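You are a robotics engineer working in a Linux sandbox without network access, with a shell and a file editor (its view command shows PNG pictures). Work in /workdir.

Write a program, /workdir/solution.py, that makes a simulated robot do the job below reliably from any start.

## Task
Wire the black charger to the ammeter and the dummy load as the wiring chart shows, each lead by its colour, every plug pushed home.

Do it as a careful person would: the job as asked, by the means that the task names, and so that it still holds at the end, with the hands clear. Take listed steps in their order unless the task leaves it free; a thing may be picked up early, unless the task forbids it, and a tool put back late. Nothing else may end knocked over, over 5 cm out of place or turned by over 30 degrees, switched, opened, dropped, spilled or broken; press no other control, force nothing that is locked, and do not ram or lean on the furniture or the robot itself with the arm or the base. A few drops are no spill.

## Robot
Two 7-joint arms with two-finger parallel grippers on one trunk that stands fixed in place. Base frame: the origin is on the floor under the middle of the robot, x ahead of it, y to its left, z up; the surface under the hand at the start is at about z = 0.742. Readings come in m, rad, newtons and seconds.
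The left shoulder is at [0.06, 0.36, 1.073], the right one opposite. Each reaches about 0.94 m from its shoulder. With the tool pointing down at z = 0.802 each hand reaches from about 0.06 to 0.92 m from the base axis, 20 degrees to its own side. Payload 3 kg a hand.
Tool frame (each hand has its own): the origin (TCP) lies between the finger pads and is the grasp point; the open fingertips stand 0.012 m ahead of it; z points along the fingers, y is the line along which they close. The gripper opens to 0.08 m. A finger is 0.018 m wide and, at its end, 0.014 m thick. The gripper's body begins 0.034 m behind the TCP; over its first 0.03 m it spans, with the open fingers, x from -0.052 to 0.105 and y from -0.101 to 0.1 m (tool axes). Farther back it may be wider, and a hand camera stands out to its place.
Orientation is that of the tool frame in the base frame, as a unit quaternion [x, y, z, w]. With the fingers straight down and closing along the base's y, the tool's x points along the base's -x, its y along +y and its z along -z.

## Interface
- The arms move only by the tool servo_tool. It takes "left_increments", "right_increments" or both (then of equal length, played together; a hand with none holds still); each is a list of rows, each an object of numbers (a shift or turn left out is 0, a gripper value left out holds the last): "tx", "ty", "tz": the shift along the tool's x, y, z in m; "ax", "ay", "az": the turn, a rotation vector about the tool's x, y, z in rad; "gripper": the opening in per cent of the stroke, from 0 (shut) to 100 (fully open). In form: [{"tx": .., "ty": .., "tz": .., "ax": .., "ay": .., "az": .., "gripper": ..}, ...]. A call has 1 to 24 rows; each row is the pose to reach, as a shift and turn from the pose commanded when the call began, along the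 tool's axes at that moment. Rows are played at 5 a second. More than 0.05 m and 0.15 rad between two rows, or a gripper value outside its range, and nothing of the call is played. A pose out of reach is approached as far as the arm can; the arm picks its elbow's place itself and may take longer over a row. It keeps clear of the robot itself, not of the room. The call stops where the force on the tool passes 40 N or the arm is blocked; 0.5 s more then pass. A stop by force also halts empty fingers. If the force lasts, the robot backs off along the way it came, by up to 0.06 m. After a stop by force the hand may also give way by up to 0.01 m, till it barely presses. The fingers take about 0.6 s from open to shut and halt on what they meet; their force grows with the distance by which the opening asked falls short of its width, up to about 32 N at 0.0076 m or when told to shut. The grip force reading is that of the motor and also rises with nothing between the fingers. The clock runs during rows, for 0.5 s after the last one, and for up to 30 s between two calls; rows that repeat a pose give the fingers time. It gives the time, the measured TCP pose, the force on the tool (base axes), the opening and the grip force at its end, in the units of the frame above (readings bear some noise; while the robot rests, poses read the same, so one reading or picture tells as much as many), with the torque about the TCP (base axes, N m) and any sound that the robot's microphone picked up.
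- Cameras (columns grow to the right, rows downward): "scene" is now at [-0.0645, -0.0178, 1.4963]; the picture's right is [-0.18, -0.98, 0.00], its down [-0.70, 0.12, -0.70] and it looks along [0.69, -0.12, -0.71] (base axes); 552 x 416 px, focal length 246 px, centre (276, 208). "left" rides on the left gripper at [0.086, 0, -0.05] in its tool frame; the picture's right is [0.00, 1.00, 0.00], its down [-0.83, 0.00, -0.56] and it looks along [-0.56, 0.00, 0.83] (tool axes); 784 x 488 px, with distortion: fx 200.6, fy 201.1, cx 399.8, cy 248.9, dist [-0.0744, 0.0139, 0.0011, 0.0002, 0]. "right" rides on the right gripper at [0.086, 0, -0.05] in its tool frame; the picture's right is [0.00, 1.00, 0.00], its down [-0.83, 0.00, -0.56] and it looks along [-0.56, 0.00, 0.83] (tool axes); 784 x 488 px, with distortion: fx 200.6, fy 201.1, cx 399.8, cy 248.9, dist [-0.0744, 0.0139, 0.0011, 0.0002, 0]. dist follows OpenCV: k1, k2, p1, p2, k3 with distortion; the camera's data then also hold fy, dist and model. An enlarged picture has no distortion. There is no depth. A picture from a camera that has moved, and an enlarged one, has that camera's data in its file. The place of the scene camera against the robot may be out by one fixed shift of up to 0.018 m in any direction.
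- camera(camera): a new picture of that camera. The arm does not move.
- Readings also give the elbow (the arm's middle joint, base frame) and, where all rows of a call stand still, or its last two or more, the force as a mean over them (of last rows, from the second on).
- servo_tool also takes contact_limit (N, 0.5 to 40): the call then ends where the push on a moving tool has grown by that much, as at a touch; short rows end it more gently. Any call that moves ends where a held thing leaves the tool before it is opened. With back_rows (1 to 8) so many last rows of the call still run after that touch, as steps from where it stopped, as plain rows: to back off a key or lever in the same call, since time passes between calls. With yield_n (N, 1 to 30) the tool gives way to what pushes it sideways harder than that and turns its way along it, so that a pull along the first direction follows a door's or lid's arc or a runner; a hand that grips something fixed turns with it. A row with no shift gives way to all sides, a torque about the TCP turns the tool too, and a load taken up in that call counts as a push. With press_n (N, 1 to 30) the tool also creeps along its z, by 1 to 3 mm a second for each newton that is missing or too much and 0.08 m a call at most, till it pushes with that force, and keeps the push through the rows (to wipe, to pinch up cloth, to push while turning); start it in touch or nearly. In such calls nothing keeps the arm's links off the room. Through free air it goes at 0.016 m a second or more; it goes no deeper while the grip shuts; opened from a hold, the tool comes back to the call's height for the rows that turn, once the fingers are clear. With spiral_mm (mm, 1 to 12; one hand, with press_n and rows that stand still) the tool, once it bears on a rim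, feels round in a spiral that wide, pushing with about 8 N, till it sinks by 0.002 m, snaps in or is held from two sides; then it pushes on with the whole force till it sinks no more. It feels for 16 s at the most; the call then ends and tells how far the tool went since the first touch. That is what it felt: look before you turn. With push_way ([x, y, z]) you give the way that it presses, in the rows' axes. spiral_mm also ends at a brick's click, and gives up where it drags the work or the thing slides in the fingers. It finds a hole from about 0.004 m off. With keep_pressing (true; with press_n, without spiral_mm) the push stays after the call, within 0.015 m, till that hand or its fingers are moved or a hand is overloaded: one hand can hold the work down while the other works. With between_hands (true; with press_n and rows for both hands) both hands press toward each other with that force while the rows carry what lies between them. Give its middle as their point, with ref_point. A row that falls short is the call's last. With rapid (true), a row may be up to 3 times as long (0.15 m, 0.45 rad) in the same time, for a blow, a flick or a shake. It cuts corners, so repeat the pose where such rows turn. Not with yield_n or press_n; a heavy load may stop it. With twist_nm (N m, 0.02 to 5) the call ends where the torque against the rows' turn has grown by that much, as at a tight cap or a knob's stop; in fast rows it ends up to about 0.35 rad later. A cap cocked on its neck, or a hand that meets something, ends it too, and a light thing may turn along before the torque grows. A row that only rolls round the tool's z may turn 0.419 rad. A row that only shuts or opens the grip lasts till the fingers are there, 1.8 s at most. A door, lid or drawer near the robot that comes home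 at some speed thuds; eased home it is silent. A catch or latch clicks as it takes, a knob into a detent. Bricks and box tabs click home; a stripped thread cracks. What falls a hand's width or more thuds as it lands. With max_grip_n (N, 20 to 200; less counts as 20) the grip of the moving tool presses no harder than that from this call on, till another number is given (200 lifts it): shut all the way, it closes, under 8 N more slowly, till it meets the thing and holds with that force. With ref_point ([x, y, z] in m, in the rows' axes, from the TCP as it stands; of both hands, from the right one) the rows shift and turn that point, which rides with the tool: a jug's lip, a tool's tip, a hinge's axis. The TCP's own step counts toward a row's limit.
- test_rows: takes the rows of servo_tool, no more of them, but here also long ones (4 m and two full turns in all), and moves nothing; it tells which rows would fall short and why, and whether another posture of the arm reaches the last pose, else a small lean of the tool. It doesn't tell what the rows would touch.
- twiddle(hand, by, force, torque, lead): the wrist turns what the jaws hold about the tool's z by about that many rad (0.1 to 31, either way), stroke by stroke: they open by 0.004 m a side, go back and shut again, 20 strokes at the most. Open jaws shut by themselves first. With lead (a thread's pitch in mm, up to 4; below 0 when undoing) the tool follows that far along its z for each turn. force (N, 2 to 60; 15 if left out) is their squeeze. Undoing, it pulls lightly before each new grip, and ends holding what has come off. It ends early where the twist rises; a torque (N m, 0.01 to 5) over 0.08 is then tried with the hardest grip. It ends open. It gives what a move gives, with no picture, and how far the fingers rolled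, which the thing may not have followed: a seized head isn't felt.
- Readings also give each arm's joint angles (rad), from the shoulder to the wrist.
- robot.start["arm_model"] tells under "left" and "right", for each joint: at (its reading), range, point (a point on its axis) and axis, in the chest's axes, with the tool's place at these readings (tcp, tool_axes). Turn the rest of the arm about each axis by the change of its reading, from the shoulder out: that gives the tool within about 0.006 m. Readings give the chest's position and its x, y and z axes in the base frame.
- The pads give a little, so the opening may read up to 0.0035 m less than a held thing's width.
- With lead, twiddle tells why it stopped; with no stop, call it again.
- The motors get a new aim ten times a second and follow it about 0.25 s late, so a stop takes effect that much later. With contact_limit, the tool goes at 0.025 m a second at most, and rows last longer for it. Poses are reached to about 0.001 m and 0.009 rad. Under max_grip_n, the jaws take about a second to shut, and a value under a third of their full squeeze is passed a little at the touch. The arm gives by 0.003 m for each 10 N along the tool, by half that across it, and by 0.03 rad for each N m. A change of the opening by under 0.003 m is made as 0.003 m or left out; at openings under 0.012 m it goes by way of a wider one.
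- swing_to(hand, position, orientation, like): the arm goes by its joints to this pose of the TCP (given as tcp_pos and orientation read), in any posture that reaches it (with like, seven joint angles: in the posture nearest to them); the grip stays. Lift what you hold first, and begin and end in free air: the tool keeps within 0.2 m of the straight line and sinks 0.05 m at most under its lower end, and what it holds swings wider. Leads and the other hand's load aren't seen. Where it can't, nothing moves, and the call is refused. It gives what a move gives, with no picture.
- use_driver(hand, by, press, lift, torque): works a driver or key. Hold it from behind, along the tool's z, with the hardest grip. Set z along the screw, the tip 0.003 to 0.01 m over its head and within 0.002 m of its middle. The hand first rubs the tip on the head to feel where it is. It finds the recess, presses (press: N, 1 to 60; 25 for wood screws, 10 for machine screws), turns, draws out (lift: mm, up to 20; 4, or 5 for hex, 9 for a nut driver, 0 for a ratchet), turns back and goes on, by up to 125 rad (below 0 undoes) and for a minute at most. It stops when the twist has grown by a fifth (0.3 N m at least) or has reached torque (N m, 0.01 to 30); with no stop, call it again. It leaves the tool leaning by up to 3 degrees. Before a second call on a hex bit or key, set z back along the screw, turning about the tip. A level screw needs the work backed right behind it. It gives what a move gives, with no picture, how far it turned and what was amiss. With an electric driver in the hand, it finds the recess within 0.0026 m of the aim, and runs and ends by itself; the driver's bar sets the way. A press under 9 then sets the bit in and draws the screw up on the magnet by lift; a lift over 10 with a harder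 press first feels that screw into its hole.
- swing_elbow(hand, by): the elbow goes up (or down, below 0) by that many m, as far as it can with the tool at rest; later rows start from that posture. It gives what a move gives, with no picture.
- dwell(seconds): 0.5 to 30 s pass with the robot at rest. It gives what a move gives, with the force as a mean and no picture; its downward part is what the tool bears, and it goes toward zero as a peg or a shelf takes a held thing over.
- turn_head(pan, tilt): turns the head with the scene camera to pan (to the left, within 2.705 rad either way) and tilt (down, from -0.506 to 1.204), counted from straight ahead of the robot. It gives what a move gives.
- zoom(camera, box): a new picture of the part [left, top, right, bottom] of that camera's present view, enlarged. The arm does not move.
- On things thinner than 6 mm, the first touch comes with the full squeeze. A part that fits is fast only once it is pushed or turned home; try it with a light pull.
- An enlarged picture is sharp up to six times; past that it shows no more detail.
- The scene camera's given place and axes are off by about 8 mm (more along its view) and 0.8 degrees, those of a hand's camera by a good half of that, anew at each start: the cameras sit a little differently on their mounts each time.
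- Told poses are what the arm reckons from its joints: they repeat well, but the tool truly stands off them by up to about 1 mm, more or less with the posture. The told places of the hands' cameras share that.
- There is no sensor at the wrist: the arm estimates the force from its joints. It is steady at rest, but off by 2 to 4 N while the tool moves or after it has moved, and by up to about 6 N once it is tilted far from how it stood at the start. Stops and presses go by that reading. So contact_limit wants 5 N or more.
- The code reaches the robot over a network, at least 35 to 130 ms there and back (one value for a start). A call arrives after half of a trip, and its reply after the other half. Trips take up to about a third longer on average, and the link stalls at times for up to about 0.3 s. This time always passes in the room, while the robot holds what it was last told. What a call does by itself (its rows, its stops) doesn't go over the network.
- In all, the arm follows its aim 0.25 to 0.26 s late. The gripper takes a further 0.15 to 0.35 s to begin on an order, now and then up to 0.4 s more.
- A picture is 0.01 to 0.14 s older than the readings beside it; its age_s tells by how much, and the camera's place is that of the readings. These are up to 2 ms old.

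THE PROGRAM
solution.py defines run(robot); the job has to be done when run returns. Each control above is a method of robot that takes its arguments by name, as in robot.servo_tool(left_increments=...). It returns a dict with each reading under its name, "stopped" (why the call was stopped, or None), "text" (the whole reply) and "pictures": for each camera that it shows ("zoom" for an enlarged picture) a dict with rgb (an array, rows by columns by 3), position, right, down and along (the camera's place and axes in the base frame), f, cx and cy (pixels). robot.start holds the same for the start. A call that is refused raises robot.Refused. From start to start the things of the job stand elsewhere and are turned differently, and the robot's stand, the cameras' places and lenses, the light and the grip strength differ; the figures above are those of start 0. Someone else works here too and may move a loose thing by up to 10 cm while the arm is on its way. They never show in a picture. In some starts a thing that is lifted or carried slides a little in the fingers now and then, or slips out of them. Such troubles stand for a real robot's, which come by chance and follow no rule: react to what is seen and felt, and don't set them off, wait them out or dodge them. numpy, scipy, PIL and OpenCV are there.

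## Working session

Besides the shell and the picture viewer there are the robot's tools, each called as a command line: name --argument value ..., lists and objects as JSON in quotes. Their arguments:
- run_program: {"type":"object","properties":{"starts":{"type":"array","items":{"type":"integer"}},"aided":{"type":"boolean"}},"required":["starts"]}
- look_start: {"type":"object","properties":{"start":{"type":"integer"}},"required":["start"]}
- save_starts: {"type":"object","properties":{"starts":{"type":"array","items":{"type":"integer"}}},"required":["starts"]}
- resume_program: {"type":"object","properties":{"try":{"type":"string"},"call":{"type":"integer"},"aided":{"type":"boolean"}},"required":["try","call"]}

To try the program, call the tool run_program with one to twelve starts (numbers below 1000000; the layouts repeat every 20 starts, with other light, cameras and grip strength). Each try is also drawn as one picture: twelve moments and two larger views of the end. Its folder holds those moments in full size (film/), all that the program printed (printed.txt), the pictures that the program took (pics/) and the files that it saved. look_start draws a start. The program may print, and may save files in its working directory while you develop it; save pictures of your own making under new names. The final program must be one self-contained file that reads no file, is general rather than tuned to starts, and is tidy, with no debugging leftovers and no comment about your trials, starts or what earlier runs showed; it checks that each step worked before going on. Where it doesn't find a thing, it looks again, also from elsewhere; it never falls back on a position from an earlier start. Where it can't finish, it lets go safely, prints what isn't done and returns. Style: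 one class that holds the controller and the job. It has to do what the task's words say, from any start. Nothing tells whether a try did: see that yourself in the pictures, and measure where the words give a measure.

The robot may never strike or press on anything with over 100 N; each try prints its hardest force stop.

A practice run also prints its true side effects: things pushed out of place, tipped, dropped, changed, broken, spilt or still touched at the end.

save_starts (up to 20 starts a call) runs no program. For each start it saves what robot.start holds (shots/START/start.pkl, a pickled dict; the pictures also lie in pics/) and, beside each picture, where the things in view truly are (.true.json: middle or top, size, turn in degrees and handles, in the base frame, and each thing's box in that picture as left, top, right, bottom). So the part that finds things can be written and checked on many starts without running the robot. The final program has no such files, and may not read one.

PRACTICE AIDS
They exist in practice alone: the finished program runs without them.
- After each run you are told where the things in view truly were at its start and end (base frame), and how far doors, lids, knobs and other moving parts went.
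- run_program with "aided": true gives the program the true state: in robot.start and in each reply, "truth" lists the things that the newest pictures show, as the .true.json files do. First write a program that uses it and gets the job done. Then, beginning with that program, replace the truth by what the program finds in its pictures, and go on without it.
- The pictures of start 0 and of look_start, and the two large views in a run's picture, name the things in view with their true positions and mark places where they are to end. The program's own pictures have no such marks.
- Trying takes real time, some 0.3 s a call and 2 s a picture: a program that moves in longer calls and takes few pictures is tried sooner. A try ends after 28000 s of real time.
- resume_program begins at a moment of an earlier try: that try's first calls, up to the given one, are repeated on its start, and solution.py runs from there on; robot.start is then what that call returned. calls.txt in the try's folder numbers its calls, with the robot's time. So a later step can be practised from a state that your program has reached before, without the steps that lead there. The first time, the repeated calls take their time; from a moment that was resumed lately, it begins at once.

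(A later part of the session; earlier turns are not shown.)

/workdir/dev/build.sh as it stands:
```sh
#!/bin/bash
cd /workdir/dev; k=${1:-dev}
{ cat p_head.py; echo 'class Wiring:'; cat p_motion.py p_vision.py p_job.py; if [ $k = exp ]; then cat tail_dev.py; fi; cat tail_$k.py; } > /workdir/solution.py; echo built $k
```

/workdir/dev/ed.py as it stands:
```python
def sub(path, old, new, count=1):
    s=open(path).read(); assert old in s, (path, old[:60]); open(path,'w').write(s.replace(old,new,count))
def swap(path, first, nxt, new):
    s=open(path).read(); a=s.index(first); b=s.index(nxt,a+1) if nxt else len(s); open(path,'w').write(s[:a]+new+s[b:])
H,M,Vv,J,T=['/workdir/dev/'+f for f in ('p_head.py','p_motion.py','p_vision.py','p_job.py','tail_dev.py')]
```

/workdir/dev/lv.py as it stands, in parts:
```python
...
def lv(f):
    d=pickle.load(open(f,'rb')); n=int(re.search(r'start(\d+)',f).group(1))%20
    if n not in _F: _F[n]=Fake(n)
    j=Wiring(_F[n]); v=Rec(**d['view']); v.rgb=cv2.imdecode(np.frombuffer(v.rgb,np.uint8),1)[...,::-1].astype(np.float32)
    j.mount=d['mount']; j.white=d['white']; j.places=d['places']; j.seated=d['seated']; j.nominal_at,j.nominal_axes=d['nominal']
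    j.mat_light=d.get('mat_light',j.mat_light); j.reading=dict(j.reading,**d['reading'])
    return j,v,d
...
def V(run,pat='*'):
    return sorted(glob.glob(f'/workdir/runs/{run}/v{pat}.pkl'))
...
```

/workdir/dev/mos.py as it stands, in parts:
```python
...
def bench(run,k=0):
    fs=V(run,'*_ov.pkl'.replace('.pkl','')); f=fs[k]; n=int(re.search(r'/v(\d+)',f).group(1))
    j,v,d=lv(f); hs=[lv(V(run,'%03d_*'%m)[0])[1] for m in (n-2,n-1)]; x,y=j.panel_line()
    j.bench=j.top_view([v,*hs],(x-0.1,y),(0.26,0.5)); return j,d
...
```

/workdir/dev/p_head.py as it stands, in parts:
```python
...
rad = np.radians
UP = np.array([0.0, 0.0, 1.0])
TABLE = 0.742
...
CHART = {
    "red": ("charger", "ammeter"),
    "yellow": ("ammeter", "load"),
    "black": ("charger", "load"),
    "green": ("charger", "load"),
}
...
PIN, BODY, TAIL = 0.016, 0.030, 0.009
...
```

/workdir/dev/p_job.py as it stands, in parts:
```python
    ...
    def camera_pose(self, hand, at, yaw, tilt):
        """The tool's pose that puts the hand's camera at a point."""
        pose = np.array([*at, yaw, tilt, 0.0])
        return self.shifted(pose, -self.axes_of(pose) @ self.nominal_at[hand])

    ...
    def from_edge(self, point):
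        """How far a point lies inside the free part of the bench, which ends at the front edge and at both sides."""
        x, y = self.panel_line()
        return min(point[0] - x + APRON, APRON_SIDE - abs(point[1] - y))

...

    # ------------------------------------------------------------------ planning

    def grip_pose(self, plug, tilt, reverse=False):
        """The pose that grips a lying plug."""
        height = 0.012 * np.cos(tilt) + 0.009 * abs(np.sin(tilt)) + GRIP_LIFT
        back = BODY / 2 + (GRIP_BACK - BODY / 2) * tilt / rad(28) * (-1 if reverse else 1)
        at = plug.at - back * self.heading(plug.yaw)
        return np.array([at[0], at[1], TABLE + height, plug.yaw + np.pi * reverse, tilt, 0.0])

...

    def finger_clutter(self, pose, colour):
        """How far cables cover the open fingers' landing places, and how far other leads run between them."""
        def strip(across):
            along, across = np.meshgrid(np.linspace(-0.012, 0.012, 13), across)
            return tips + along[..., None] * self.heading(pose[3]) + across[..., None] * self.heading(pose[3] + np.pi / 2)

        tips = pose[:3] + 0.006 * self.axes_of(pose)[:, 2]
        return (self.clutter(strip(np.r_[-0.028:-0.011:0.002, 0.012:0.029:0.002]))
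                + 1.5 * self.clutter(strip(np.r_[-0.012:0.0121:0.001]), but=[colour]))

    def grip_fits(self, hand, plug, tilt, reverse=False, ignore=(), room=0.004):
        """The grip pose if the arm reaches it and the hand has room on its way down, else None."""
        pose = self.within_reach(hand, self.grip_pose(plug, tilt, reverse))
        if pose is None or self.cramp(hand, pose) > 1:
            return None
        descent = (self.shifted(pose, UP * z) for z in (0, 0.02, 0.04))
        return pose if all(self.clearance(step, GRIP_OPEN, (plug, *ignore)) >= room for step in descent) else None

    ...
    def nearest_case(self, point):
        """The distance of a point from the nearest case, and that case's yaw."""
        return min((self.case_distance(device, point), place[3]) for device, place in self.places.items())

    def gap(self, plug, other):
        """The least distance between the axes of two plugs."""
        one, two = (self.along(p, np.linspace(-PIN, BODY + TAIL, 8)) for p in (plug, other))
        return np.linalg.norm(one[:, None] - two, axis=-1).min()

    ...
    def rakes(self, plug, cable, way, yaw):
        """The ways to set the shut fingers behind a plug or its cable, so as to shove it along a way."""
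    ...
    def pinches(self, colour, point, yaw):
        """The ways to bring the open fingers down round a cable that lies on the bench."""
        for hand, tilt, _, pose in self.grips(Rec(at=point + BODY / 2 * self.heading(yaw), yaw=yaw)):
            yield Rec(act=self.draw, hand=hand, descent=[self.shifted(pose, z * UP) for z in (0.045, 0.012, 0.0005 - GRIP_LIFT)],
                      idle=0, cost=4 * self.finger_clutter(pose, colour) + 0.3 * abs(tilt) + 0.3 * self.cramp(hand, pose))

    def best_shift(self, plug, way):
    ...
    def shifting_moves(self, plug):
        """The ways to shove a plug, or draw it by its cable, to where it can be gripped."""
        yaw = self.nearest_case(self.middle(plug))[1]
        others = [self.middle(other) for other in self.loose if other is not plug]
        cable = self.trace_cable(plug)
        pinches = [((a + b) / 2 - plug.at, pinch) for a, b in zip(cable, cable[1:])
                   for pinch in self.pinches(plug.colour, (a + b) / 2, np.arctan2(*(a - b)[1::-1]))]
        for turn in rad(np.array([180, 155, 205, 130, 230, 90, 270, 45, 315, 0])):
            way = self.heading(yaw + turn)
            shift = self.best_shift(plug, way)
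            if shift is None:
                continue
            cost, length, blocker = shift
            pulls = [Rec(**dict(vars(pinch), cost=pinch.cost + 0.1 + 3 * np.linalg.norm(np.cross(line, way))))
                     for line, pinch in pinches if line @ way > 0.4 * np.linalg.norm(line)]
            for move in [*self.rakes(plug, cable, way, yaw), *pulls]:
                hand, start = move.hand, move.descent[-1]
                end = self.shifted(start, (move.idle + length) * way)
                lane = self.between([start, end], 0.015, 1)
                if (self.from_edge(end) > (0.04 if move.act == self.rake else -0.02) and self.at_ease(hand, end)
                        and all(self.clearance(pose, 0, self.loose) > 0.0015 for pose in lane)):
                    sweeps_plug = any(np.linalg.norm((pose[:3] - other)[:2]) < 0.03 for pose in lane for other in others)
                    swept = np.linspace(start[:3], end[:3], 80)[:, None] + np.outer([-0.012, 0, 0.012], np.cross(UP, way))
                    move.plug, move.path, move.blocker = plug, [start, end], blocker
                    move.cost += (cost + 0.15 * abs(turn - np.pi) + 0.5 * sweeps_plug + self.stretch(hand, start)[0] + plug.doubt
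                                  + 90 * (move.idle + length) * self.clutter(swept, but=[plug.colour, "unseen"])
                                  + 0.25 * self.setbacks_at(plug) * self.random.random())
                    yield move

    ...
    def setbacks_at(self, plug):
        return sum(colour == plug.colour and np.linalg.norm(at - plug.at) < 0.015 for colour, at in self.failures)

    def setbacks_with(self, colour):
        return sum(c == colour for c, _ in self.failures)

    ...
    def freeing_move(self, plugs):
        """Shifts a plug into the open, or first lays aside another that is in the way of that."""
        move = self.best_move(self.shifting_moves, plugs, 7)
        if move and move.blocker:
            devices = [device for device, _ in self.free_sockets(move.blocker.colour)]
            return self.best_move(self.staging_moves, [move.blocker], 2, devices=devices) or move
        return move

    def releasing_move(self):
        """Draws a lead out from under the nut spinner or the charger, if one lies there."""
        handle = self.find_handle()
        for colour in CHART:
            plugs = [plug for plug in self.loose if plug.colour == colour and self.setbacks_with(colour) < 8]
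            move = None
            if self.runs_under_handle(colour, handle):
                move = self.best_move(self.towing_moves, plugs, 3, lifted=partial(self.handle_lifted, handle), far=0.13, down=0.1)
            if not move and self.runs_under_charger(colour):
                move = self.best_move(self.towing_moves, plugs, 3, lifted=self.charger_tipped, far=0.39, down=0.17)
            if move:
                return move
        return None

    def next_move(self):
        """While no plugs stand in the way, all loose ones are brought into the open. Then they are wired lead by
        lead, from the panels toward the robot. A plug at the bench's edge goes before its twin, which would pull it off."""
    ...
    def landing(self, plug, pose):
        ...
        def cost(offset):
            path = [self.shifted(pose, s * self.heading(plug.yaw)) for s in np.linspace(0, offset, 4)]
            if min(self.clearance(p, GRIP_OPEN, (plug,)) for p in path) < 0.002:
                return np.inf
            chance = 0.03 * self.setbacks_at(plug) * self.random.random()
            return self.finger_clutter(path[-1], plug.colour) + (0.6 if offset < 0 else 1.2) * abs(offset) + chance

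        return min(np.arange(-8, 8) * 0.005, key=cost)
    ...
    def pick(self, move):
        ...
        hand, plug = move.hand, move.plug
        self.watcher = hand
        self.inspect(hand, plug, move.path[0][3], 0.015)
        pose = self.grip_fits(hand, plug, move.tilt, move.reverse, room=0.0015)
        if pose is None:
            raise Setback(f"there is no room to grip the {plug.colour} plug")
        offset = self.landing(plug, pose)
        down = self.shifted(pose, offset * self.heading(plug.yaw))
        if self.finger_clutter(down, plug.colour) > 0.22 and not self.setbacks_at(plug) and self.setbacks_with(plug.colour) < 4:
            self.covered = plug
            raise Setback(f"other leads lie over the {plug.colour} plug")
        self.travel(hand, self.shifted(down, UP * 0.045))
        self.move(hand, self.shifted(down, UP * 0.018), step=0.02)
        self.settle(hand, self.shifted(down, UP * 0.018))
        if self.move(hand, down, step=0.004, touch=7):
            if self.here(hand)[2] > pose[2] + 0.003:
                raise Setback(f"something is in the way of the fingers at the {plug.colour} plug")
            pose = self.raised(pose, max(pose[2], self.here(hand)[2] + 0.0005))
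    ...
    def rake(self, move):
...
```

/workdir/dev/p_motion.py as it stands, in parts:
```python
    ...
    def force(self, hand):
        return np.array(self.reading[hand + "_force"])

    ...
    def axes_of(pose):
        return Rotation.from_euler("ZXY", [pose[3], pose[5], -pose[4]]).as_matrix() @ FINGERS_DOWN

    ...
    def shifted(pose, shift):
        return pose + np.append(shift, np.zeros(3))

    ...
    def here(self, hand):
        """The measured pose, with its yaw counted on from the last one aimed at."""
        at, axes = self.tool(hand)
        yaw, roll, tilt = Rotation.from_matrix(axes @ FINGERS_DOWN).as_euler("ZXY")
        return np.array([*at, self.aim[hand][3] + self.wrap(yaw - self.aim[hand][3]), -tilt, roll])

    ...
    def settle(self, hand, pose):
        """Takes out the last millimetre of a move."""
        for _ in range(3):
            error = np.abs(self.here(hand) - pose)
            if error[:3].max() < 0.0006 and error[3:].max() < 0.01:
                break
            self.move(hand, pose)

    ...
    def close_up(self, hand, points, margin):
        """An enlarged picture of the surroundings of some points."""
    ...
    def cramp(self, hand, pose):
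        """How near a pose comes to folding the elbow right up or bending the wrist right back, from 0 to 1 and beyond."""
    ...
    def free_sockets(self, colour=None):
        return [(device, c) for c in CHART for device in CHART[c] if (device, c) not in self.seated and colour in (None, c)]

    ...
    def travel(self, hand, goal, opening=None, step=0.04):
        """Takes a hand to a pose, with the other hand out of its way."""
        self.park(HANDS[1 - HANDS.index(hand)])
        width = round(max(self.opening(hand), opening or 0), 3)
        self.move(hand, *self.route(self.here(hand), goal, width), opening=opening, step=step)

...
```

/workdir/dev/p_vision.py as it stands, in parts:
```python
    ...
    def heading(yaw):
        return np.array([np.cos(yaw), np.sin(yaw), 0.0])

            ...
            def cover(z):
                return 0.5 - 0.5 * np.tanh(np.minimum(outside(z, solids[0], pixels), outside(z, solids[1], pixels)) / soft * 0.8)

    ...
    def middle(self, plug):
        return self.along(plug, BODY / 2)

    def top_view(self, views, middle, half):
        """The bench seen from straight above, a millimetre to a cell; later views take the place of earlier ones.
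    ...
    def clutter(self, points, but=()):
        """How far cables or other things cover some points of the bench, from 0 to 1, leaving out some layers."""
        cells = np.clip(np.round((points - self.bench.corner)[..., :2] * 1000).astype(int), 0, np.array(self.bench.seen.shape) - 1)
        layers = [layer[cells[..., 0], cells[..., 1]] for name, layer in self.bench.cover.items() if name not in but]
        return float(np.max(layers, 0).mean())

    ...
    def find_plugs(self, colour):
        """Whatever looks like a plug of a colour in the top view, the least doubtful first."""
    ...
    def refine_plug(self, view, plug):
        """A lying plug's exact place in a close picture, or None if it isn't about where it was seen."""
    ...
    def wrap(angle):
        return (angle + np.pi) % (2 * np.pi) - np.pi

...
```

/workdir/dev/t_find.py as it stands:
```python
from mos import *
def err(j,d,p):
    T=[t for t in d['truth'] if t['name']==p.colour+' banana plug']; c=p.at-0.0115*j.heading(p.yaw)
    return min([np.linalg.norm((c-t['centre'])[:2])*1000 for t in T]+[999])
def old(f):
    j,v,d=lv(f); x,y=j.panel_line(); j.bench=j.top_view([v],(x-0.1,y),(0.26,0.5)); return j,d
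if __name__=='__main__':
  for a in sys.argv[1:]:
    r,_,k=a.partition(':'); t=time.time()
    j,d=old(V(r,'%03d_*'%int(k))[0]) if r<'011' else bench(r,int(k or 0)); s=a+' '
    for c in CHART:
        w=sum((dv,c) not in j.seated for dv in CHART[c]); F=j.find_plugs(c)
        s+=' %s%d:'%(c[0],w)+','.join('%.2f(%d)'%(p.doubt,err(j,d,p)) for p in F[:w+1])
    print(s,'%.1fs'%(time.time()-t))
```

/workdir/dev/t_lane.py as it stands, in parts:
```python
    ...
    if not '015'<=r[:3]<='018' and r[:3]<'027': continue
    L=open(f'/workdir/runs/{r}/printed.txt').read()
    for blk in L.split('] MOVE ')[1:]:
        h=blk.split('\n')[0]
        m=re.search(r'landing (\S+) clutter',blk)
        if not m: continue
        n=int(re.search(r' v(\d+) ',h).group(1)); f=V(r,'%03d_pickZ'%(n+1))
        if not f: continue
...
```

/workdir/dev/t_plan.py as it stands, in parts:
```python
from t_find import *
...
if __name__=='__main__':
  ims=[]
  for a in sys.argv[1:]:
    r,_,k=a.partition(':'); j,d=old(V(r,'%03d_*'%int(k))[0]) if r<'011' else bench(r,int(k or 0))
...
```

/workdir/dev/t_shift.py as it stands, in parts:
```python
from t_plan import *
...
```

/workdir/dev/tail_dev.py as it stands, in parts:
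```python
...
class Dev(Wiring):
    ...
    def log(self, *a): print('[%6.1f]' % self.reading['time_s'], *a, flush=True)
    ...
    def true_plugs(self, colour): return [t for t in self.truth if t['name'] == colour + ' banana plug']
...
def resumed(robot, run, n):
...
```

```bash
cd /workdir/dev; python3 - <<'E'
from ed import *
sub(J,'far=0.39, down=0.17','far=0.43, down=0.21')
swap(J,'    def finger_clutter(self, pose, colour):','    def grip_fits','''    def finger_strips(self, pose, near, far):
        """Points of the bench under the fingertips, on both sides between two distances from their middle."""
        ticks = np.arange(near, far, 0.001)
        along, across = np.meshgrid(np.linspace(-0.012, 0.012, 13), np.r_[-ticks, ticks])
        tips = pose[:3] + 0.006 * self.axes_of(pose)[:, 2]
        return tips + along[..., None] * self.heading(pose[3]) + across[..., None] * self.heading(pose[3] + np.pi / 2)

    def finger_clutter(self, pose, colour):
        """How far cables cover the open fingers' landing places, and how far other leads run between them."""
        return self.clutter(self.finger_strips(pose, 0.012, 0.029)) + 1.5 * self.clutter(self.finger_strips(pose, 0, 0.012), but=[colour])

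    def threading(self, pose, colour):
        """How far leads that hang from a socket run between the open fingers. Such a lead doesn't lie flat, so
        the closing fingers would wedge it against the plug."""
        flat = [c for c in CHART if c == colour or len(self.free_sockets(c)) == 2]
        return self.clutter(self.finger_strips(pose, 0, 0.019), but=flat)

''')
E
cat > t_thr.py <<'E'
from lv import *
import os
rows=[]
for r in sorted(glob.glob('/workdir/runs/0[1-3][0-9]_start*')):
    r=os.path.basename(r)
    if r<'015' : continue
    L=open(f'/workdir/runs/{r}/printed.txt').read().split('\n')
    for i,l in enumerate(L):
        m=re.search(r'MOVE (wire|relay|tow) (\w+) (\w+).*?\[\[([^\]]*)\].* v(\d+)',l)
        if not m: continue
        nxt=[]
        for q in L[i+1:]:
            if '] look' in q: break
            nxt.append(q)
        land=[q for q in nxt if 'landing' in q]
        fs=V(r,'%03d_pickZ'%(int(m.group(5))+1))
        if not land or not fs: continue
        j,v,d=lv(fs[0])
        if not j.seated: continue
        p=Rec(**d['plug']); mid=j.middle(p); j.bench=j.top_view([v],mid,(0.075,0.075))
        near=[q for q in j.find_plugs(p.colour) if q.doubt<0.55 and np.linalg.norm(j.middle(q)-mid)<0.025]
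        s=j.refine_plug(v,near[0]) if near else None
        if s is None: continue
        P=[float(x) for x in m.group(4).split(',')]; rev=abs(j.wrap(rad(P[2])-s.yaw))>2
        pose=j.grip_pose(s,rad(P[3]),rev); off=float(re.search(r'landing (\S+)',land[0]).group(1))
        offs=np.arange(-8,8)*0.005; D=[j.shifted(pose,o*j.heading(s.yaw)) for o in offs]
        th=np.array([j.threading(x,p.colour) for x in D]); cl=np.array([j.finger_clutter(x,p.colour) for x in D]); k=np.argmin(abs(offs-off))
        k2=np.argmin(cl+3*th+np.where(offs<0,0.6,1.2)*abs(offs))
        out=' '.join(re.sub(r'\[ *[\d.]+\] *','',q)[:60] for q in nxt if any(w in q for w in ('Trying','WIDTH','limit','TOUCH','as much')))[:130]
        if th[k]>0.01 or th[8]>0.03: print(r,m.group(5),p.colour[0],'off %.3f th %.2f cl %.2f | grip th %.2f | new off %.3f th %.2f cl %.2f'%(off,th[k],cl[k],th[8],offs[k2],th[k2],cl[k2]),out,flush=True)
        rows.append(th[k])
print(len(rows))
E
./build.sh dev; python3 t_plan.py 031_start8:1; timeout 560 python3 t_thr.py
```

```text
built dev
031_start8:1 stuck [('y', 0.078), ('g', 0.098), ('g', 0.053)] obs [] rake green l  c0.56 [[0.518, 0.261, 4.0, 12.0, 0.0], [0.45, 0.256, 4.0, 12.0, 0.0]] 0.9s
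015_start0 58 b off -0.025 th 0.02 cl 0.05 | grip th 0.17 | new off -0.030 th 0.00 cl 0.00 
015_start0 64 b off -0.025 th 0.01 cl 0.02 | grip th 0.18 | new off -0.030 th 0.00 cl 0.00 
015_start3 91 g off 0.025 th 0.00 cl 0.05 | grip th 0.11 | new off -0.040 th 0.00 cl 0.00 * stopped in row 6 (left hand): the force on the tool change
015_start3 103 r off -0.025 th 0.00 cl 0.00 | grip th 0.13 | new off -0.025 th 0.00 cl 0.00 Trying again: the red plug didn't go into the ammeter Trying again: the right arm doesn't come up Trying again: the right arm does
015_start3 119 r off 0.010 th 0.01 cl 0.03 | grip th 0.00 | new off 0.000 th 0.00 cl 0.00 
015_start4 67 g off 0.010 th 0.10 cl 0.24 | grip th 0.12 | new off -0.040 th 0.01 cl 0.15 
015_start4 77 r off 0.000 th 0.02 cl 0.04 | grip th 0.02 | new off -0.020 th 0.00 cl 0.00 
015_start4 105 g off -0.015 th 0.02 cl 0.06 | grip th 0.24 | new off -0.035 th 0.00 cl 0.00 
015_start6 53 y off 0.000 th 0.02 cl 0.05 | grip th 0.02 | new off -0.035 th 0.00 cl 0.00 
015_start6 65 r off 0.035 th 0.17 cl 0.39 | grip th 0.21 | new off 0.035 th 0.17 cl 0.39 * stops so far: 2, the hardest at 53 N | stopped in row 2 (r Trying again: the right arm stopped in row 2 (right hand): t * stops 
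015_start6 77 r off 0.035 th 0.01 cl 0.02 | grip th 0.07 | new off 0.035 th 0.01 cl 0.02 
016_start13 56 r off 0.000 th 0.01 cl 0.03 | grip th 0.01 | new off -0.015 th 0.00 cl 0.00 
016_start17 69 y off -0.035 th 0.00 cl 0.00 | grip th 0.19 | new off -0.035 th 0.00 cl 0.00 
016_start17 75 y off 0.020 th 0.01 cl 0.03 | grip th 0.10 | new off 0.035 th 0.00 cl 0.01 Trying again: the plug has slid too far in the fingers * stopped in row 2 (right hand): the force on the tool chang
016_start17 81 y off 0.025 th 0.01 cl 0.07 | grip th 0.08 | new off 0.015 th 0.01 cl 0.08 Trying again: the fingers didn't close on the yellow plug
016_start17 86 y off 0.035 th 0.00 cl 0.06 | grip th 0.21 | new off 0.035 th 0.00 cl 0.06 Trying again: the fingers didn't close on the yellow plug
016_start17 91 y off 0.035 th 0.00 cl 0.00 | grip th 0.22 | new off 0.035 th 0.00 cl 0.00 
016_start17 103 y off 0.035 th 0.00 cl 0.03 | grip th 0.20 | new off 0.035 th 0.00 cl 0.03 Trying again: the yellow plug didn't go into the load * stopped in row 20 (left hand): the force on the tool chang
016_start17 121 r off -0.010 th 0.16 cl 0.37 | grip th 0.15 | new off -0.040 th 0.10 cl 0.26 * stops so far: 1, the hardest at 40 N | stopped in row 1 (r Trying again: the fingers didn't close on the red plug
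016_start17 133 r off -0.015 th 0.29 cl 0.78 | grip th 0.29 | new off 0.015 th 0.23 cl 0.70 
016_start17 139 g off 0.030 th 0.09 cl 0.12 | grip th 0.11 | new off -0.040 th 0.00 cl 0.23 Trying again: the fingers didn't close on the green plug
016_start2 54 b off -0.035 th 0.04 cl 0.08 | grip th 0.10 | new off -0.040 th 0.00 cl 0.04 
016_start2 89 r off -0.020 th 0.22 cl 0.40 | grip th 0.23 | new off 0.035 th 0.08 cl 0.17 
016_start2 95 r off 0.030 th 0.01 cl 0.02 | grip th 0.22 | new off 0.035 th 0.00 cl 0.01 
016_start5 63 r off 0.000 th 0.02 cl 0.05 | grip th 0.02 | new off -0.020 th 0.00 cl 0.00 
016_start5 69 r off 0.000 th 0.03 cl 0.08 | grip th 0.03 | new off 0.035 th 0.01 cl 0.03 Trying again: the right arm fell short of its aim
016_start5 87 r off 0.000 th 0.05 cl 0.11 | grip th 0.05 | new off -0.015 th 0.00 cl 0.01 
016_start5 94 g off -0.015 th 0.19 cl 0.41 | grip th 0.12 | new off 0.005 th 0.09 cl 0.33 
016_start5 100 g off -0.030 th 0.07 cl 0.17 | grip th 0.04 | new off -0.020 th 0.01 cl 0.15 Trying again: the plug has slid too far in the fingers * stops so far: 1, the hardest at 40 N | stopped in row 3 (l
017_start10 28 y off 0.000 th 0.02 cl 0.05 | grip th 0.02 | new off -0.030 th 0.00 cl 0.00 
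017_start10 38 g off -0.015 th 0.01 cl 0.02 | grip th 0.17 | new off -0.030 th 0.00 cl 0.00 
017_start10 62 b off -0.025 th 0.00 cl 0.00 | grip th 0.14 | new off -0.025 th 0.00 cl 0.00 
017_start10 69 g off -0.010 th 0.16 cl 0.31 | grip th 0.17 | new off -0.040 th 0.11 cl 0.27 
017_start11 89 g off -0.020 th 0.01 cl 0.05 | grip th 0.16 | new off 0.035 th 0.00 cl 0.01 
017_start12 37 b off -0.005 th 0.18 cl 0.45 | grip th 0.16 | new off 0.010 th 0.00 cl 0.00 * stopped in row 5 (right hand): the force on the tool chang Trying again: something is in the way of the fingers at the 
017_start12 47 b off 0.030 th 0.00 cl 0.00 | grip th 0.05 | new off 0.025 th 0.00 cl 0.00 
017_start12 53 r off -0.015 th 0.17 cl 0.38 | grip th 0.16 | new off -0.005 th 0.15 cl 0.32 
017_start12 82 b off -0.025 th 0.00 cl 0.00 | grip th 0.05 | new off -0.025 th 0.00 cl 0.00 * stopped in row 5 (left hand): the force on the tool change
017_start12 104 g off -0.010 th 0.05 cl 0.12 | grip th 0.08 | new off -0.030 th 0.01 cl 0.02 
017_start12 110 g off 0.000 th 0.03 cl 0.06 | grip th 0.03 | new off -0.030 th 0.00 cl 0.01 
017_start7 47 y off 0.000 th 0.11 cl 0.27 | grip th 0.11 | new off 0.005 th 0.10 cl 0.25 
017_start7 77 g off -0.020 th 0.05 cl 0.11 | grip th 0.21 | new off 0.035 th 0.01 cl 0.06 
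017_start7 83 g off -0.025 th 0.15 cl 0.35 | grip th 0.07 | new off 0.025 th 0.00 cl 0.00 * stopped in row 5 (left hand): the force on the tool change Trying again: the green plug didn't go into the load * stopped in row
018_start14 38 y off 0.035 th 0.18 cl 0.62 | grip th 0.16 | new off -0.035 th 0.01 cl 0.05 * stops so far: 1, the hardest at 50 N | stopped in row 6 (l * stops so far: 2, the hardest at 50 N | stopped in row 3 (l * stops 
018_start14 44 y off -0.005 th 0.18 cl 0.35 | grip th 0.17 | new off 0.035 th 0.11 cl 0.32 * stops so far: 5, the hardest at 63 N | stopped in row 15 ( Trying again: a cable is caught * stops so far: 6, the hardest at 63 
018_start14 49 y off -0.010 th 0.18 cl 0.44 | grip th 0.19 | new off 0.015 th 0.18 cl 0.42 
018_start14 55 g off -0.040 th 0.20 cl 0.45 | grip th 0.10 | new off 0.010 th 0.02 cl 0.19 Trying again: the fingers didn't close on the green plug
018_start15 59 g off -0.040 th 0.00 cl 0.05 | grip th 0.13 | new off -0.040 th 0.00 cl 0.05 
018_start15 65 r off -0.015 th 0.16 cl 0.38 | grip th 0.17 | new off -0.010 th 0.16 cl 0.35 * stops so far: 1, the hardest at 40 N | stopped in row 2 (r Trying again: the fingers didn't close on the red plug
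018_start15 70 r off -0.005 th 0.04 cl 0.12 | grip th 0.06 | new off -0.010 th 0.03 cl 0.09 
018_start15 76 r off -0.025 th 0.25 cl 0.61 | grip th 0.16 | new off -0.005 th 0.15 cl 0.47 
018_start15 83 g off 0.000 th 0.02 cl 0.04 | grip th 0.02 | new off -0.010 th 0.00 cl 0.02 
018_start16 69 g off 0.000 th 0.02 cl 0.05 | grip th 0.02 | new off -0.015 th 0.00 cl 0.00 
018_start18 76 r off -0.035 th 0.06 cl 0.25 | grip th 0.09 | new off 0.025 th 0.04 cl 0.22 Trying again: the right arm fell short of its aim * stopped in row 23 (right hand): the force on the tool chan
018_start18 92 g off 0.000 th 0.04 cl 0.10 | grip th 0.04 | new off 0.030 th 0.00 cl 0.00 Trying again: the fingers didn't close on the green plug
018_start18 97 g off 0.010 th 0.07 cl 0.17 | grip th 0.06 | new off 0.035 th 0.02 cl 0.04 
018_start18 103 g off -0.040 th 0.13 cl 0.29 | grip th 0.26 | new off 0.020 th 0.10 cl 0.32 Trying again: the fingers didn't close on the green plug
018_start18 108 g off -0.040 th 0.10 cl 0.25 | grip th 0.16 | new off 0.015 th 0.06 cl 0.25 Trying again: the fingers didn't close on the green plug
018_start18 113 g off 0.000 th 0.08 cl 0.19 | grip th 0.08 | new off 0.010 th 0.05 cl 0.14 * stopped in row 12 (left hand): the force on the tool chang Trying again: a cable is caught
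018_start19 75 g off 0.010 th 0.16 cl 0.32 | grip th 0.14 | new off -0.040 th 0.08 cl 0.21 * stopped in row 14 (left hand): the force on the tool chang Trying again: a cable is caught * stopped in row 1 (left hand): the f
018_start19 80 g off -0.035 th 0.14 cl 0.32 | grip th 0.07 | new off 0.020 th 0.00 cl 0.00 Trying again: the fingers didn't close on the green plug
018_start19 91 g off -0.010 th 0.01 cl 0.05 | grip th 0.05 | new off -0.015 th 0.00 cl 0.04 
027_start13 55 r off -0.040 th 0.04 cl 0.09 | grip th 0.10 | new off -0.040 th 0.04 cl 0.09 
027_start13 73 b off -0.040 th 0.08 cl 0.21 | grip th 0.18 | new off 0.035 th 0.00 cl 0.01 Trying again: other leads lie over the black plug
027_start13 95 g off -0.015 th 0.10 cl 0.24 | grip th 0.12 | new off -0.015 th 0.10 cl 0.24 Trying again: other leads lie over the green plug
027_start13 104 g off 0.030 th 0.00 cl 0.01 | grip th 0.16 | new off 0.030 th 0.00 cl 0.01 
027_start14 38 y off -0.030 th 0.00 cl 0.08 | grip th 0.12 | new off -0.040 th 0.00 cl 0.00 
027_start14 49 y off -0.025 th 0.01 cl 0.03 | grip th 0.09 | new off -0.030 th 0.00 cl 0.00 
027_start14 55 g off -0.035 th 0.00 cl 0.00 | grip th 0.13 | new off -0.035 th 0.00 cl 0.00 
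027_start14 62 g off -0.020 th 0.15 cl 0.36 | grip th 0.19 | new off 0.035 th 0.09 cl 0.30 Trying again: other leads lie over the green plug
027_start18 66 g off 0.025 th 0.03 cl 0.16 | grip th 0.09 | new off 0.025 th 0.03 cl 0.16 
028_start14 4 g off -0.015 th 0.15 cl 0.36 | grip th 0.19 | new off 0.035 th 0.10 cl 0.33 Trying again: other leads lie over the green plug
028_start14 13 g off -0.030 th 0.00 cl 0.00 | grip th 0.10 | new off -0.030 th 0.00 cl 0.00 
029_start18 8 r off -0.030 th 0.01 cl 0.02 | grip th 0.10 | new off -0.030 th 0.01 cl 0.02 
029_start18 14 g off 0.025 th 0.03 cl 0.14 | grip th 0.08 | new off 0.025 th 0.03 cl 0.14 
029_start18 20 g off -0.020 th 0.00 cl 0.00 | grip th 0.05 | new off -0.020 th 0.00 cl 0.00 
030_start16 9 r off -0.040 th 0.06 cl 0.17 | grip th 0.15 | new off -0.040 th 0.06 cl 0.17 WIDTH 0.0016 33.8 [ 0.5184 -0.1268  0.7613] Trying again: the fingers didn't close on the red plug
030_start16 20 r off -0.040 th 0.00 cl 0.02 | grip th 0.28 | new off -0.040 th 0.00 cl 0.02 
031_start1 48 y off 0.020 th 0.06 cl 0.26 | grip th 0.14 | new off 0.035 th 0.00 cl 0.15 Trying again: other leads lie over the yellow plug
031_start1 57 y off -0.030 th 0.00 cl 0.00 | grip th 0.11 | new off -0.035 th 0.00 cl 0.00 
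031_start1 69 r off -0.040 th 0.06 cl 0.15 | grip th 0.11 | new off -0.040 th 0.06 cl 0.15 
031_start1 80 g off 0.005 th 0.02 cl 0.05 | grip th 0.03 | new off 0.035 th 0.01 cl 0.02 
031_start1 86 g off -0.020 th 0.00 cl 0.01 | grip th 0.04 | new off -0.030 th 0.00 cl 0.00 
031_start8 45 b off -0.010 th 0.00 cl 0.00 | grip th 0.12 | new off -0.010 th 0.00 cl 0.00 
031_start8 51 b off -0.010 th 0.06 cl 0.16 | grip th 0.14 | new off -0.020 th 0.00 cl 0.00 
031_start8 63 g off -0.020 th 0.01 cl 0.02 | grip th 0.05 | new off -0.030 th 0.00 cl 0.02 
031_start8 76 r off -0.015 th 0.00 cl 0.00 | grip th 0.03 | new off -0.015 th 0.00 cl 0.00 
031_start8 82 r off -0.020 th 0.00 cl 0.01 | grip th 0.05 | new off -0.035 th 0.00 cl 0.00 
031_start9 49 y off -0.035 th 0.07 cl 0.35 | grip th 0.12 | new off -0.035 th 0.07 cl 0.35 Trying again: other leads lie over the yellow plug
031_start9 58 y off -0.040 th 0.03 cl 0.25 | grip th 0.08 | new off -0.040 th 0.03 cl 0.25 
031_start9 64 y off 0.000 th 0.02 cl 0.16 | grip th 0.02 | new off 0.015 th 0.00 cl 0.15 
031_start9 70 g off 0.035 th 0.13 cl 0.17 | grip th 0.24 | new off 0.035 th 0.13 cl 0.17 * stopped in row 1 (left hand): the force on the tool passed WIDTH 0.002 35.3 [0.523  0.0976 0.7704] Trying again: the fingers did
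031_start9 75 g off -0.035 th 0.05 cl 0.32 | grip th 0.21 | new off -0.035 th 0.05 cl 0.32 Trying again: other leads lie over the green plug
249
```

```bash
cd /workdir/dev; python3 - <<'E'
from ed import *
sub(J,'''            return self.finger_clutter(path[-1], plug.colour) + (0.6 if offset < 0 else 1.2) * abs(offset) + chance
''','''            return (self.finger_clutter(path[-1], plug.colour) + 3 * self.threading(path[-1], plug.colour)
                    + (0.6 if offset < 0 else 1.2) * abs(offset) + chance)
''')
sub(J,'''        if self.finger_clutter(down, plug.colour) > 0.22 and not self.setbacks_at(plug) and self.setbacks_with(plug.colour) < 4:
''','''        patience = 2 if self.threading(down, plug.colour) > 0.07 else 1 if self.finger_clutter(down, plug.colour) > 0.22 else 0
        if self.setbacks_at(plug) < patience and self.setbacks_with(plug.colour) < 4 * patience:
''')
sub(J,'''                      idle=0, cost=4 * self.finger_clutter(pose, colour) + 0.3 * abs(tilt) + 0.3 * self.cramp(hand, pose))
''','''                      idle=0, cost=4 * self.finger_clutter(pose, colour) + 8 * self.clutter(self.finger_strips(pose, 0.007, 0.015))
                      + 10 * self.threading(pose, colour) + 0.3 * abs(tilt) + 0.3 * self.cramp(hand, pose))
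''')
sub(J,'''        """The ways to shove a plug, or draw it by its cable, to where it can be gripped."""
        yaw = self.nearest_case(self.middle(plug))[1]
''','''        """The ways to shove a plug, or draw it by its cable, to where it can be gripped. A shove would take a
        close neighbour along, and isn't risked on something that may be no plug at all."""
        yaw = self.nearest_case(self.middle(plug))[1]
        crowded = any(self.gap(plug, other) < 0.025 for other in self.loose if other is not plug)
''')
sub(J,'''            for move in [*self.rakes(plug, cable, way, yaw), *pulls]:''','''            rakes = self.rakes(plug, cable, way, yaw) if plug.doubt < 1 else ()
            for move in [*pulls, *(Rec(**dict(vars(rake), cost=rake.cost + 2 * crowded)) for rake in rakes)]:''')
sub(J,'''    # ------------------------------------------------------------------ planning
''','''    def heaps(self, colour):
        """Stand-ins for plugs that can't be made out: the spots of the free bench where their colour lies thickest."""
        thickness = cv2.blur(self.bench.cover[colour], (15, 15))
        rows, cols = np.nonzero((thickness > 0.25) & (thickness >= cv2.dilate(thickness, np.ones((61, 61)))))
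        spots = [self.bench.corner + [rows[k] / 1000, cols[k] / 1000, 0] for k in np.argsort(-thickness[rows, cols])]
        known = [self.middle(plug) for plug in self.loose if plug.doubt < 0.25]
        return [Rec(colour=colour, at=at + [BODY / 2, 0, 0], yaw=0.0, doubt=1.0) for at in spots
                if self.from_edge(at) > 0.01 and self.nearest_case(at)[0] > 0.005
                and all(np.linalg.norm(at - other) > 0.025 for other in known)][:3]

    # ------------------------------------------------------------------ planning
''')
sub(J,'''                    if move:
                        return move
        return None

    # ------------------------------------------------------------------ handling''','''                    if move:
                        return move
        missing = [colour for colour in CHART if len(leads.get(colour, ())) < len(self.free_sockets(colour))]
        return self.freeing_move([heap for colour in missing for heap in self.heaps(colour)[:1 + self.setbacks_with(colour) // 3]])

    # ------------------------------------------------------------------ handling''')
E
./build.sh dev; python3 t_plan.py 031_start8:2 031_start8:3; ls ../runs/031_start9/*_ov.pkl | cat -n | sed -n '9,22p' | awk '{print $1-1, $2}' | sed 's/..\/runs.031_start9\///' | tr '\n' ' '; python3 t_shift.py 031_start9:11:g 031_start9:16:n 031_start9:17:n 031_start9:18:n 031_start9:19:n 031_start9:21:n
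```

```text
built dev
031_start8:2 stuck [] obs [] tow green r  c4.25 [[0.428, 0.253, 64.0, 8.0, 0.0], [0.459, -0.052, 70.0, 8.0, 0.0], [0.499, -0.022, 70.0, 8.0, 0.0]] 0.3s
031_start8:3 stuck [] obs [] tow green r  c4.25 [[0.428, 0.252, 64.0, 8.0, 0.0], [0.459, -0.053, 70.0, 8.0, 0.0], [0.499, -0.023, 70.0, 8.0, 0.0]] 0.3s
8 v054_ov.pkl 9 v058_ov.pkl 10 v064_ov.pkl 11 v070_ov.pkl 12 v075_ov.pkl 13 v080_ov.pkl 14 v084_ov.pkl 15 v089_ov.pkl 16 v095_ov.pkl 17 v102_ov.pkl 18 v106_ov.pkl 19 v110_ov.pkl 20 v114_ov.pkl 21 v119_ov.pkl 031_start9:11:g rake green l  c1.29 [[0.467, 0.163, -0.0, 12.0, 0.0], [0.564, 0.258, -0.0, 12.0, 0.0]] 1.9s
031_start9:16:n wire red l charger c2.24 [[0.487, -0.036, 3.0, 27.0, 0.0], [0.683, 0.264, 9.0, 27.0, -12.0]] 0.1s
031_start9:17:n rake green l  c2.99 [[0.429, 0.214, -0.0, 12.0, 0.0], [0.472, 0.256, -0.0, 12.0, 0.0]] 0.8s
031_start9:18:n draw green l  c2.28 [[0.422, 0.303, -35.0, -20.0, 0.0], [0.415, 0.347, -35.0, -20.0, 0.0]] 1.3s
031_start9:19:n draw green l  c1.62 [[0.484, 0.295, -24.0, 8.0, 0.0], [0.416, 0.354, -24.0, 8.0, 0.0]] 1.4s
031_start9:21:n wire green l charger c3.11 [[0.509, 0.315, -25.0, 22.0, 0.0], [0.671, 0.349, 9.0, 22.0, 0.0]] 0.0s
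```

View /workdir/pics/s.png

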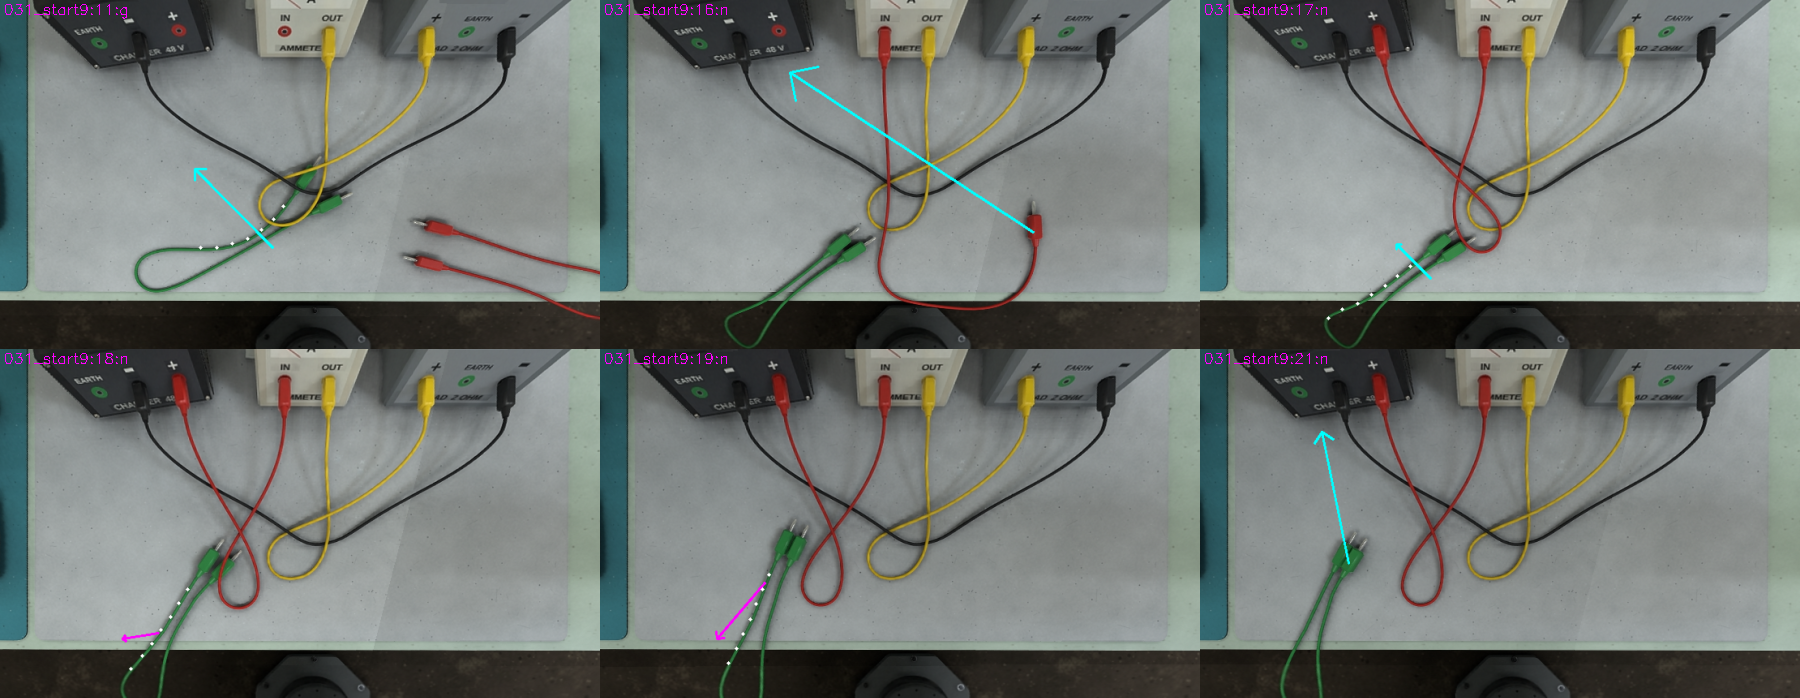

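```bash
cd /workdir; grep -n "camera" runs/031_start9/calls.txt | sed -n '28,36p' | tr '\n' ';'; cat > dev/tail_exp.py <<'E'

@guarded
def run(robot):
    j = resumed(robot, '031_start9', 114); hand = 'left'; j.tag = 'x'
    def greens():
        j.travel(hand, j.camera_pose(hand, (0.5, 0.33, TABLE + 0.2), 0, rad(-5)), opening=0)
        j.close_up(hand, (0.51, 0.32, TABLE), 0.1)
        G = sorted([np.array(t['centre']) for t in j.true_plugs('green')], key=lambda c: -c[1]); j.log('greens', G); return G
    G = greens()
    for k, (way, depth, yaw) in enumerate((((0.3, 0.95, 0), 0.0015, -0.4), ((1, 0, 0), 0.0015, -0.4), ((0, -1, 0), 0.0015, -0.4), ((-1, 0, 0), 0.001, -0.4), ((0, 1, 0), 0.0025, 1.1))):
        c = G[0] + (0.009 * np.array([0.4, 0.92, 0]) if k == 0 else 0)
        p = np.array([c[0] - 0.002, c[1], TABLE + 0.013 + 0.012, yaw, 0, 0])
        j.travel(hand, j.shifted(p, 0.03 * UP), opening=0); j.move(hand, j.shifted(p, 0.005 * UP), step=0.01); j.settle(hand, j.shifted(p, 0.005 * UP))
        f0 = j.force(hand)
        j.move(hand, j.shifted(p, -depth * UP), step=0.002, touch=7); j.log('down', (j.here(hand) - p)[:3] * 1000, j.force(hand) - f0)
        j.move(hand, j.shifted(p, 0.04 * np.array(way) - depth * UP), step=0.004, touch=12); j.log('slid', (j.here(hand) - p)[:3] * 1000, j.force(hand) - f0)
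        j.move(hand, j.shifted(j.here(hand), 0.03 * UP), step=0.01)
        G = greens()
E
dev/build.sh exp
```

```text
323:323 726.1 s camera;349:349 789.3 s camera;362:362 817.3 s camera;374:374 849.5 s camera;389:389 881.0 s camera;397:397 890.4 s camera;405:405 899.5 s camera;410:410 904.3 s camera;415:415 909.3 s camera;built exp
```

resume_program --try "031_start9" --call 389 --aided true

```text
start 9: the program ran to its end; ended at 943 s after 42 calls; force stops 2, the hardest at 88 N; side effects: none; picture: runs/034_start9/film.png
truly, at the start (base frame, m): red test lead middle [0.435, -0.178, 0.743]; red banana plug middle [0.448, -0.028, 0.748], turned -113.0 degrees; red banana plug middle [0.493, -0.039, 0.748], turned -106.0 degrees; black test lead middle [0.577, -0.104, 0.744]; black banana plug middle [0.633, 0.036, 0.748], turned -120.0 degrees; black banana plug middle [0.673, 0.013, 0.748], turned -121.0 degrees; yellow test lead middle [0.604, 0.339, 0.744]; yellow banana plug middle [0.613, 0.189, 0.748], turned -77.0 degrees; yellow banana plug middle [0.658, 0.199, 0.748], turned -78.0 degrees; green test lead middle [0.53, 0.235, 0.744]; green banana plug middle [0.519, 0.085, 0.748], turned -85.0 degrees; green banana plug middle [0.564, 0.089, 0.748], turned -86.0 degrees; nut spinner middle [0.6, 0.512, 0.757], turned 0.0 degrees; tested charger middle [0.824, 0.329, 0.786], turned -81.0 degrees; brown return box left side middle [0.576, -0.299, 0.741], turned to 0.0 degrees (shut 90.0, open 0.0); brown return box left back ear middle [0.643, -0.3, 0.741], turned to 0.0 degrees (shut 90.0, open 0.0)
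truly, at the end (base frame, m): red test lead middle [0.558, 0.19, 0.76]; red banana plug middle [0.692, 0.149, 0.783], turned -156.0 degrees; red banana plug middle [0.693, 0.262, 0.783], turned 103.0 degrees; black test lead middle [0.59, 0.102, 0.761]; black banana plug middle [0.687, 0.306, 0.784], turned -135.0 degrees; black banana plug middle [0.693, -0.094, 0.784], turned -168.0 degrees; yellow test lead middle [0.572, 0.092, 0.759]; yellow banana plug middle [0.693, 0.101, 0.784], turned 57.0 degrees; yellow banana plug middle [0.693, -0.006, 0.784], turned 89.0 degrees; green test lead middle [0.38, 0.304, 0.719]; green banana plug middle [0.514, 0.235, 0.748], turned -116.0 degrees; green banana plug middle [0.514, 0.342, 0.748], turned -97.0 degrees; nut spinner middle [0.6, 0.512, 0.757], turned 0.0 degrees; tested charger middle [0.824, 0.329, 0.786], turned -81.0 degrees; red bus bar middle [0.594, 0.605, 0.755], turned -87.0 degrees; blue bus bar middle [0.53, 0.605, 0.755], turned 93.0 degrees
truly, parts that move: brown return box left side turns from 90 (shut) to 0 (open) degrees: 0 at the start, 0 to 0 on the way, 0 at the end; brown return box left back ear turns from 90 (shut) to 0 (open) degrees: 0 at the start, 0 to 0 on the way, 0 at the end; brown return box inner wall turns from 90 (shut) to 0 (open) degrees: 0 at the start, 0 to 0 on the way, 0 at the end; brown return box right front ear turns from 90 (shut) to 0 (open) degrees: 0 at the start, 0 to 0 on the way, 0 at the end; brown return box wall top turns from 90 (shut) to 0 (open) degrees: 0 at the start, 0 to 0 on the way, 0 at the end; brown return box front wall turns from 90 (shut) to 0 (open) degrees: -0 at the start, -0 to -0 on the way, -0 at the end; brown return box right side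 turns from 90 (shut) to 0 (open) degrees: 0 at the start, 0 to 0 on the way, 0 at the end; brown return box left front ear turns from 90 (shut) to 0 (open) degrees: 0 at the start, 0 to 0 on the way, 0 at the end










































































































































































































































































































































































































































































































































































































































































































































































































































































































































































































































































































































































































































































































































































































































































































































































































































































































































































































































































































































































































































































































































































































































































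





















































































































































































































































































































end
```

```bash
cd /workdir; grep -v '^$' runs/034_start9/printed.txt | cut -c1-200 | head -40;  python3 dev/lv.py 034_start9 3 500 1 2 3 4 5 6
```

```text
[ 884.2] greens [array([0.519, 0.338, 0.748]), array([0.515, 0.235, 0.748])]
[ 889.4] down [0.3  0.32 0.1 ] [-1.  -0.4  3.6]
[ 889.4]    * stopped in row 4 (left hand): the force on the tool changed by as much as was asked @run
[ 890.8] slid [2.1  6.42 1.2 ] [-0.3 -1.   0.6]
[ 894.6] greens [array([0.519, 0.339, 0.748]), array([0.515, 0.235, 0.748])]
[ 899.8] down [0.  0.2 0.1] [0.1 0.7 3.5]
[ 899.8]    * stopped in row 3 (left hand): the force on the tool passed its limit at 40 N (the readings are from after the  @run
[ 900.9] slid [3.6 0.7 0.1] [-0.8  0.  -0.2]
[ 904.5] greens [array([0.519, 0.339, 0.748]), array([0.515, 0.235, 0.748])]
[ 910.6] down [0.5 0.2 0. ] [-1.5  0.   4.3]
[ 910.6]    * stopped in row 4 (left hand): the force on the tool changed by as much as was asked @run
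[ 912.0] slid [ 0.1 -7.3  0.1] [-0.4 -1.5  2.9]
[ 915.7] greens [array([0.519, 0.337, 0.748]), array([0.515, 0.235, 0.748])]
[ 920.6] down [0.1 0.2 0.1] [-0.1  0.2  2.8]
[ 923.8] slid [-39.8   0.   -2.1] [-0.3 -0.6  0.4]
[ 927.4] greens [array([0.513, 0.339, 0.748]), array([0.515, 0.235, 0.748])]
[ 934.1]    * stopped in row 5 (left hand): the force on the tool changed by as much as was asked @run
[ 935.8] down [ 0.3 -0.6  0.3] [ 0.4 -0.7  0.2]
[ 935.8]    * stopped in row 6 (left hand): the force on the tool changed by as much as was asked @run
[ 937.8] slid [ 1.5 15.5  2.1] [ 0.3  0.1 -0.4]
[ 942.6] greens [array([0.514, 0.342, 0.748]), array([0.514, 0.235, 0.748])]
end
```

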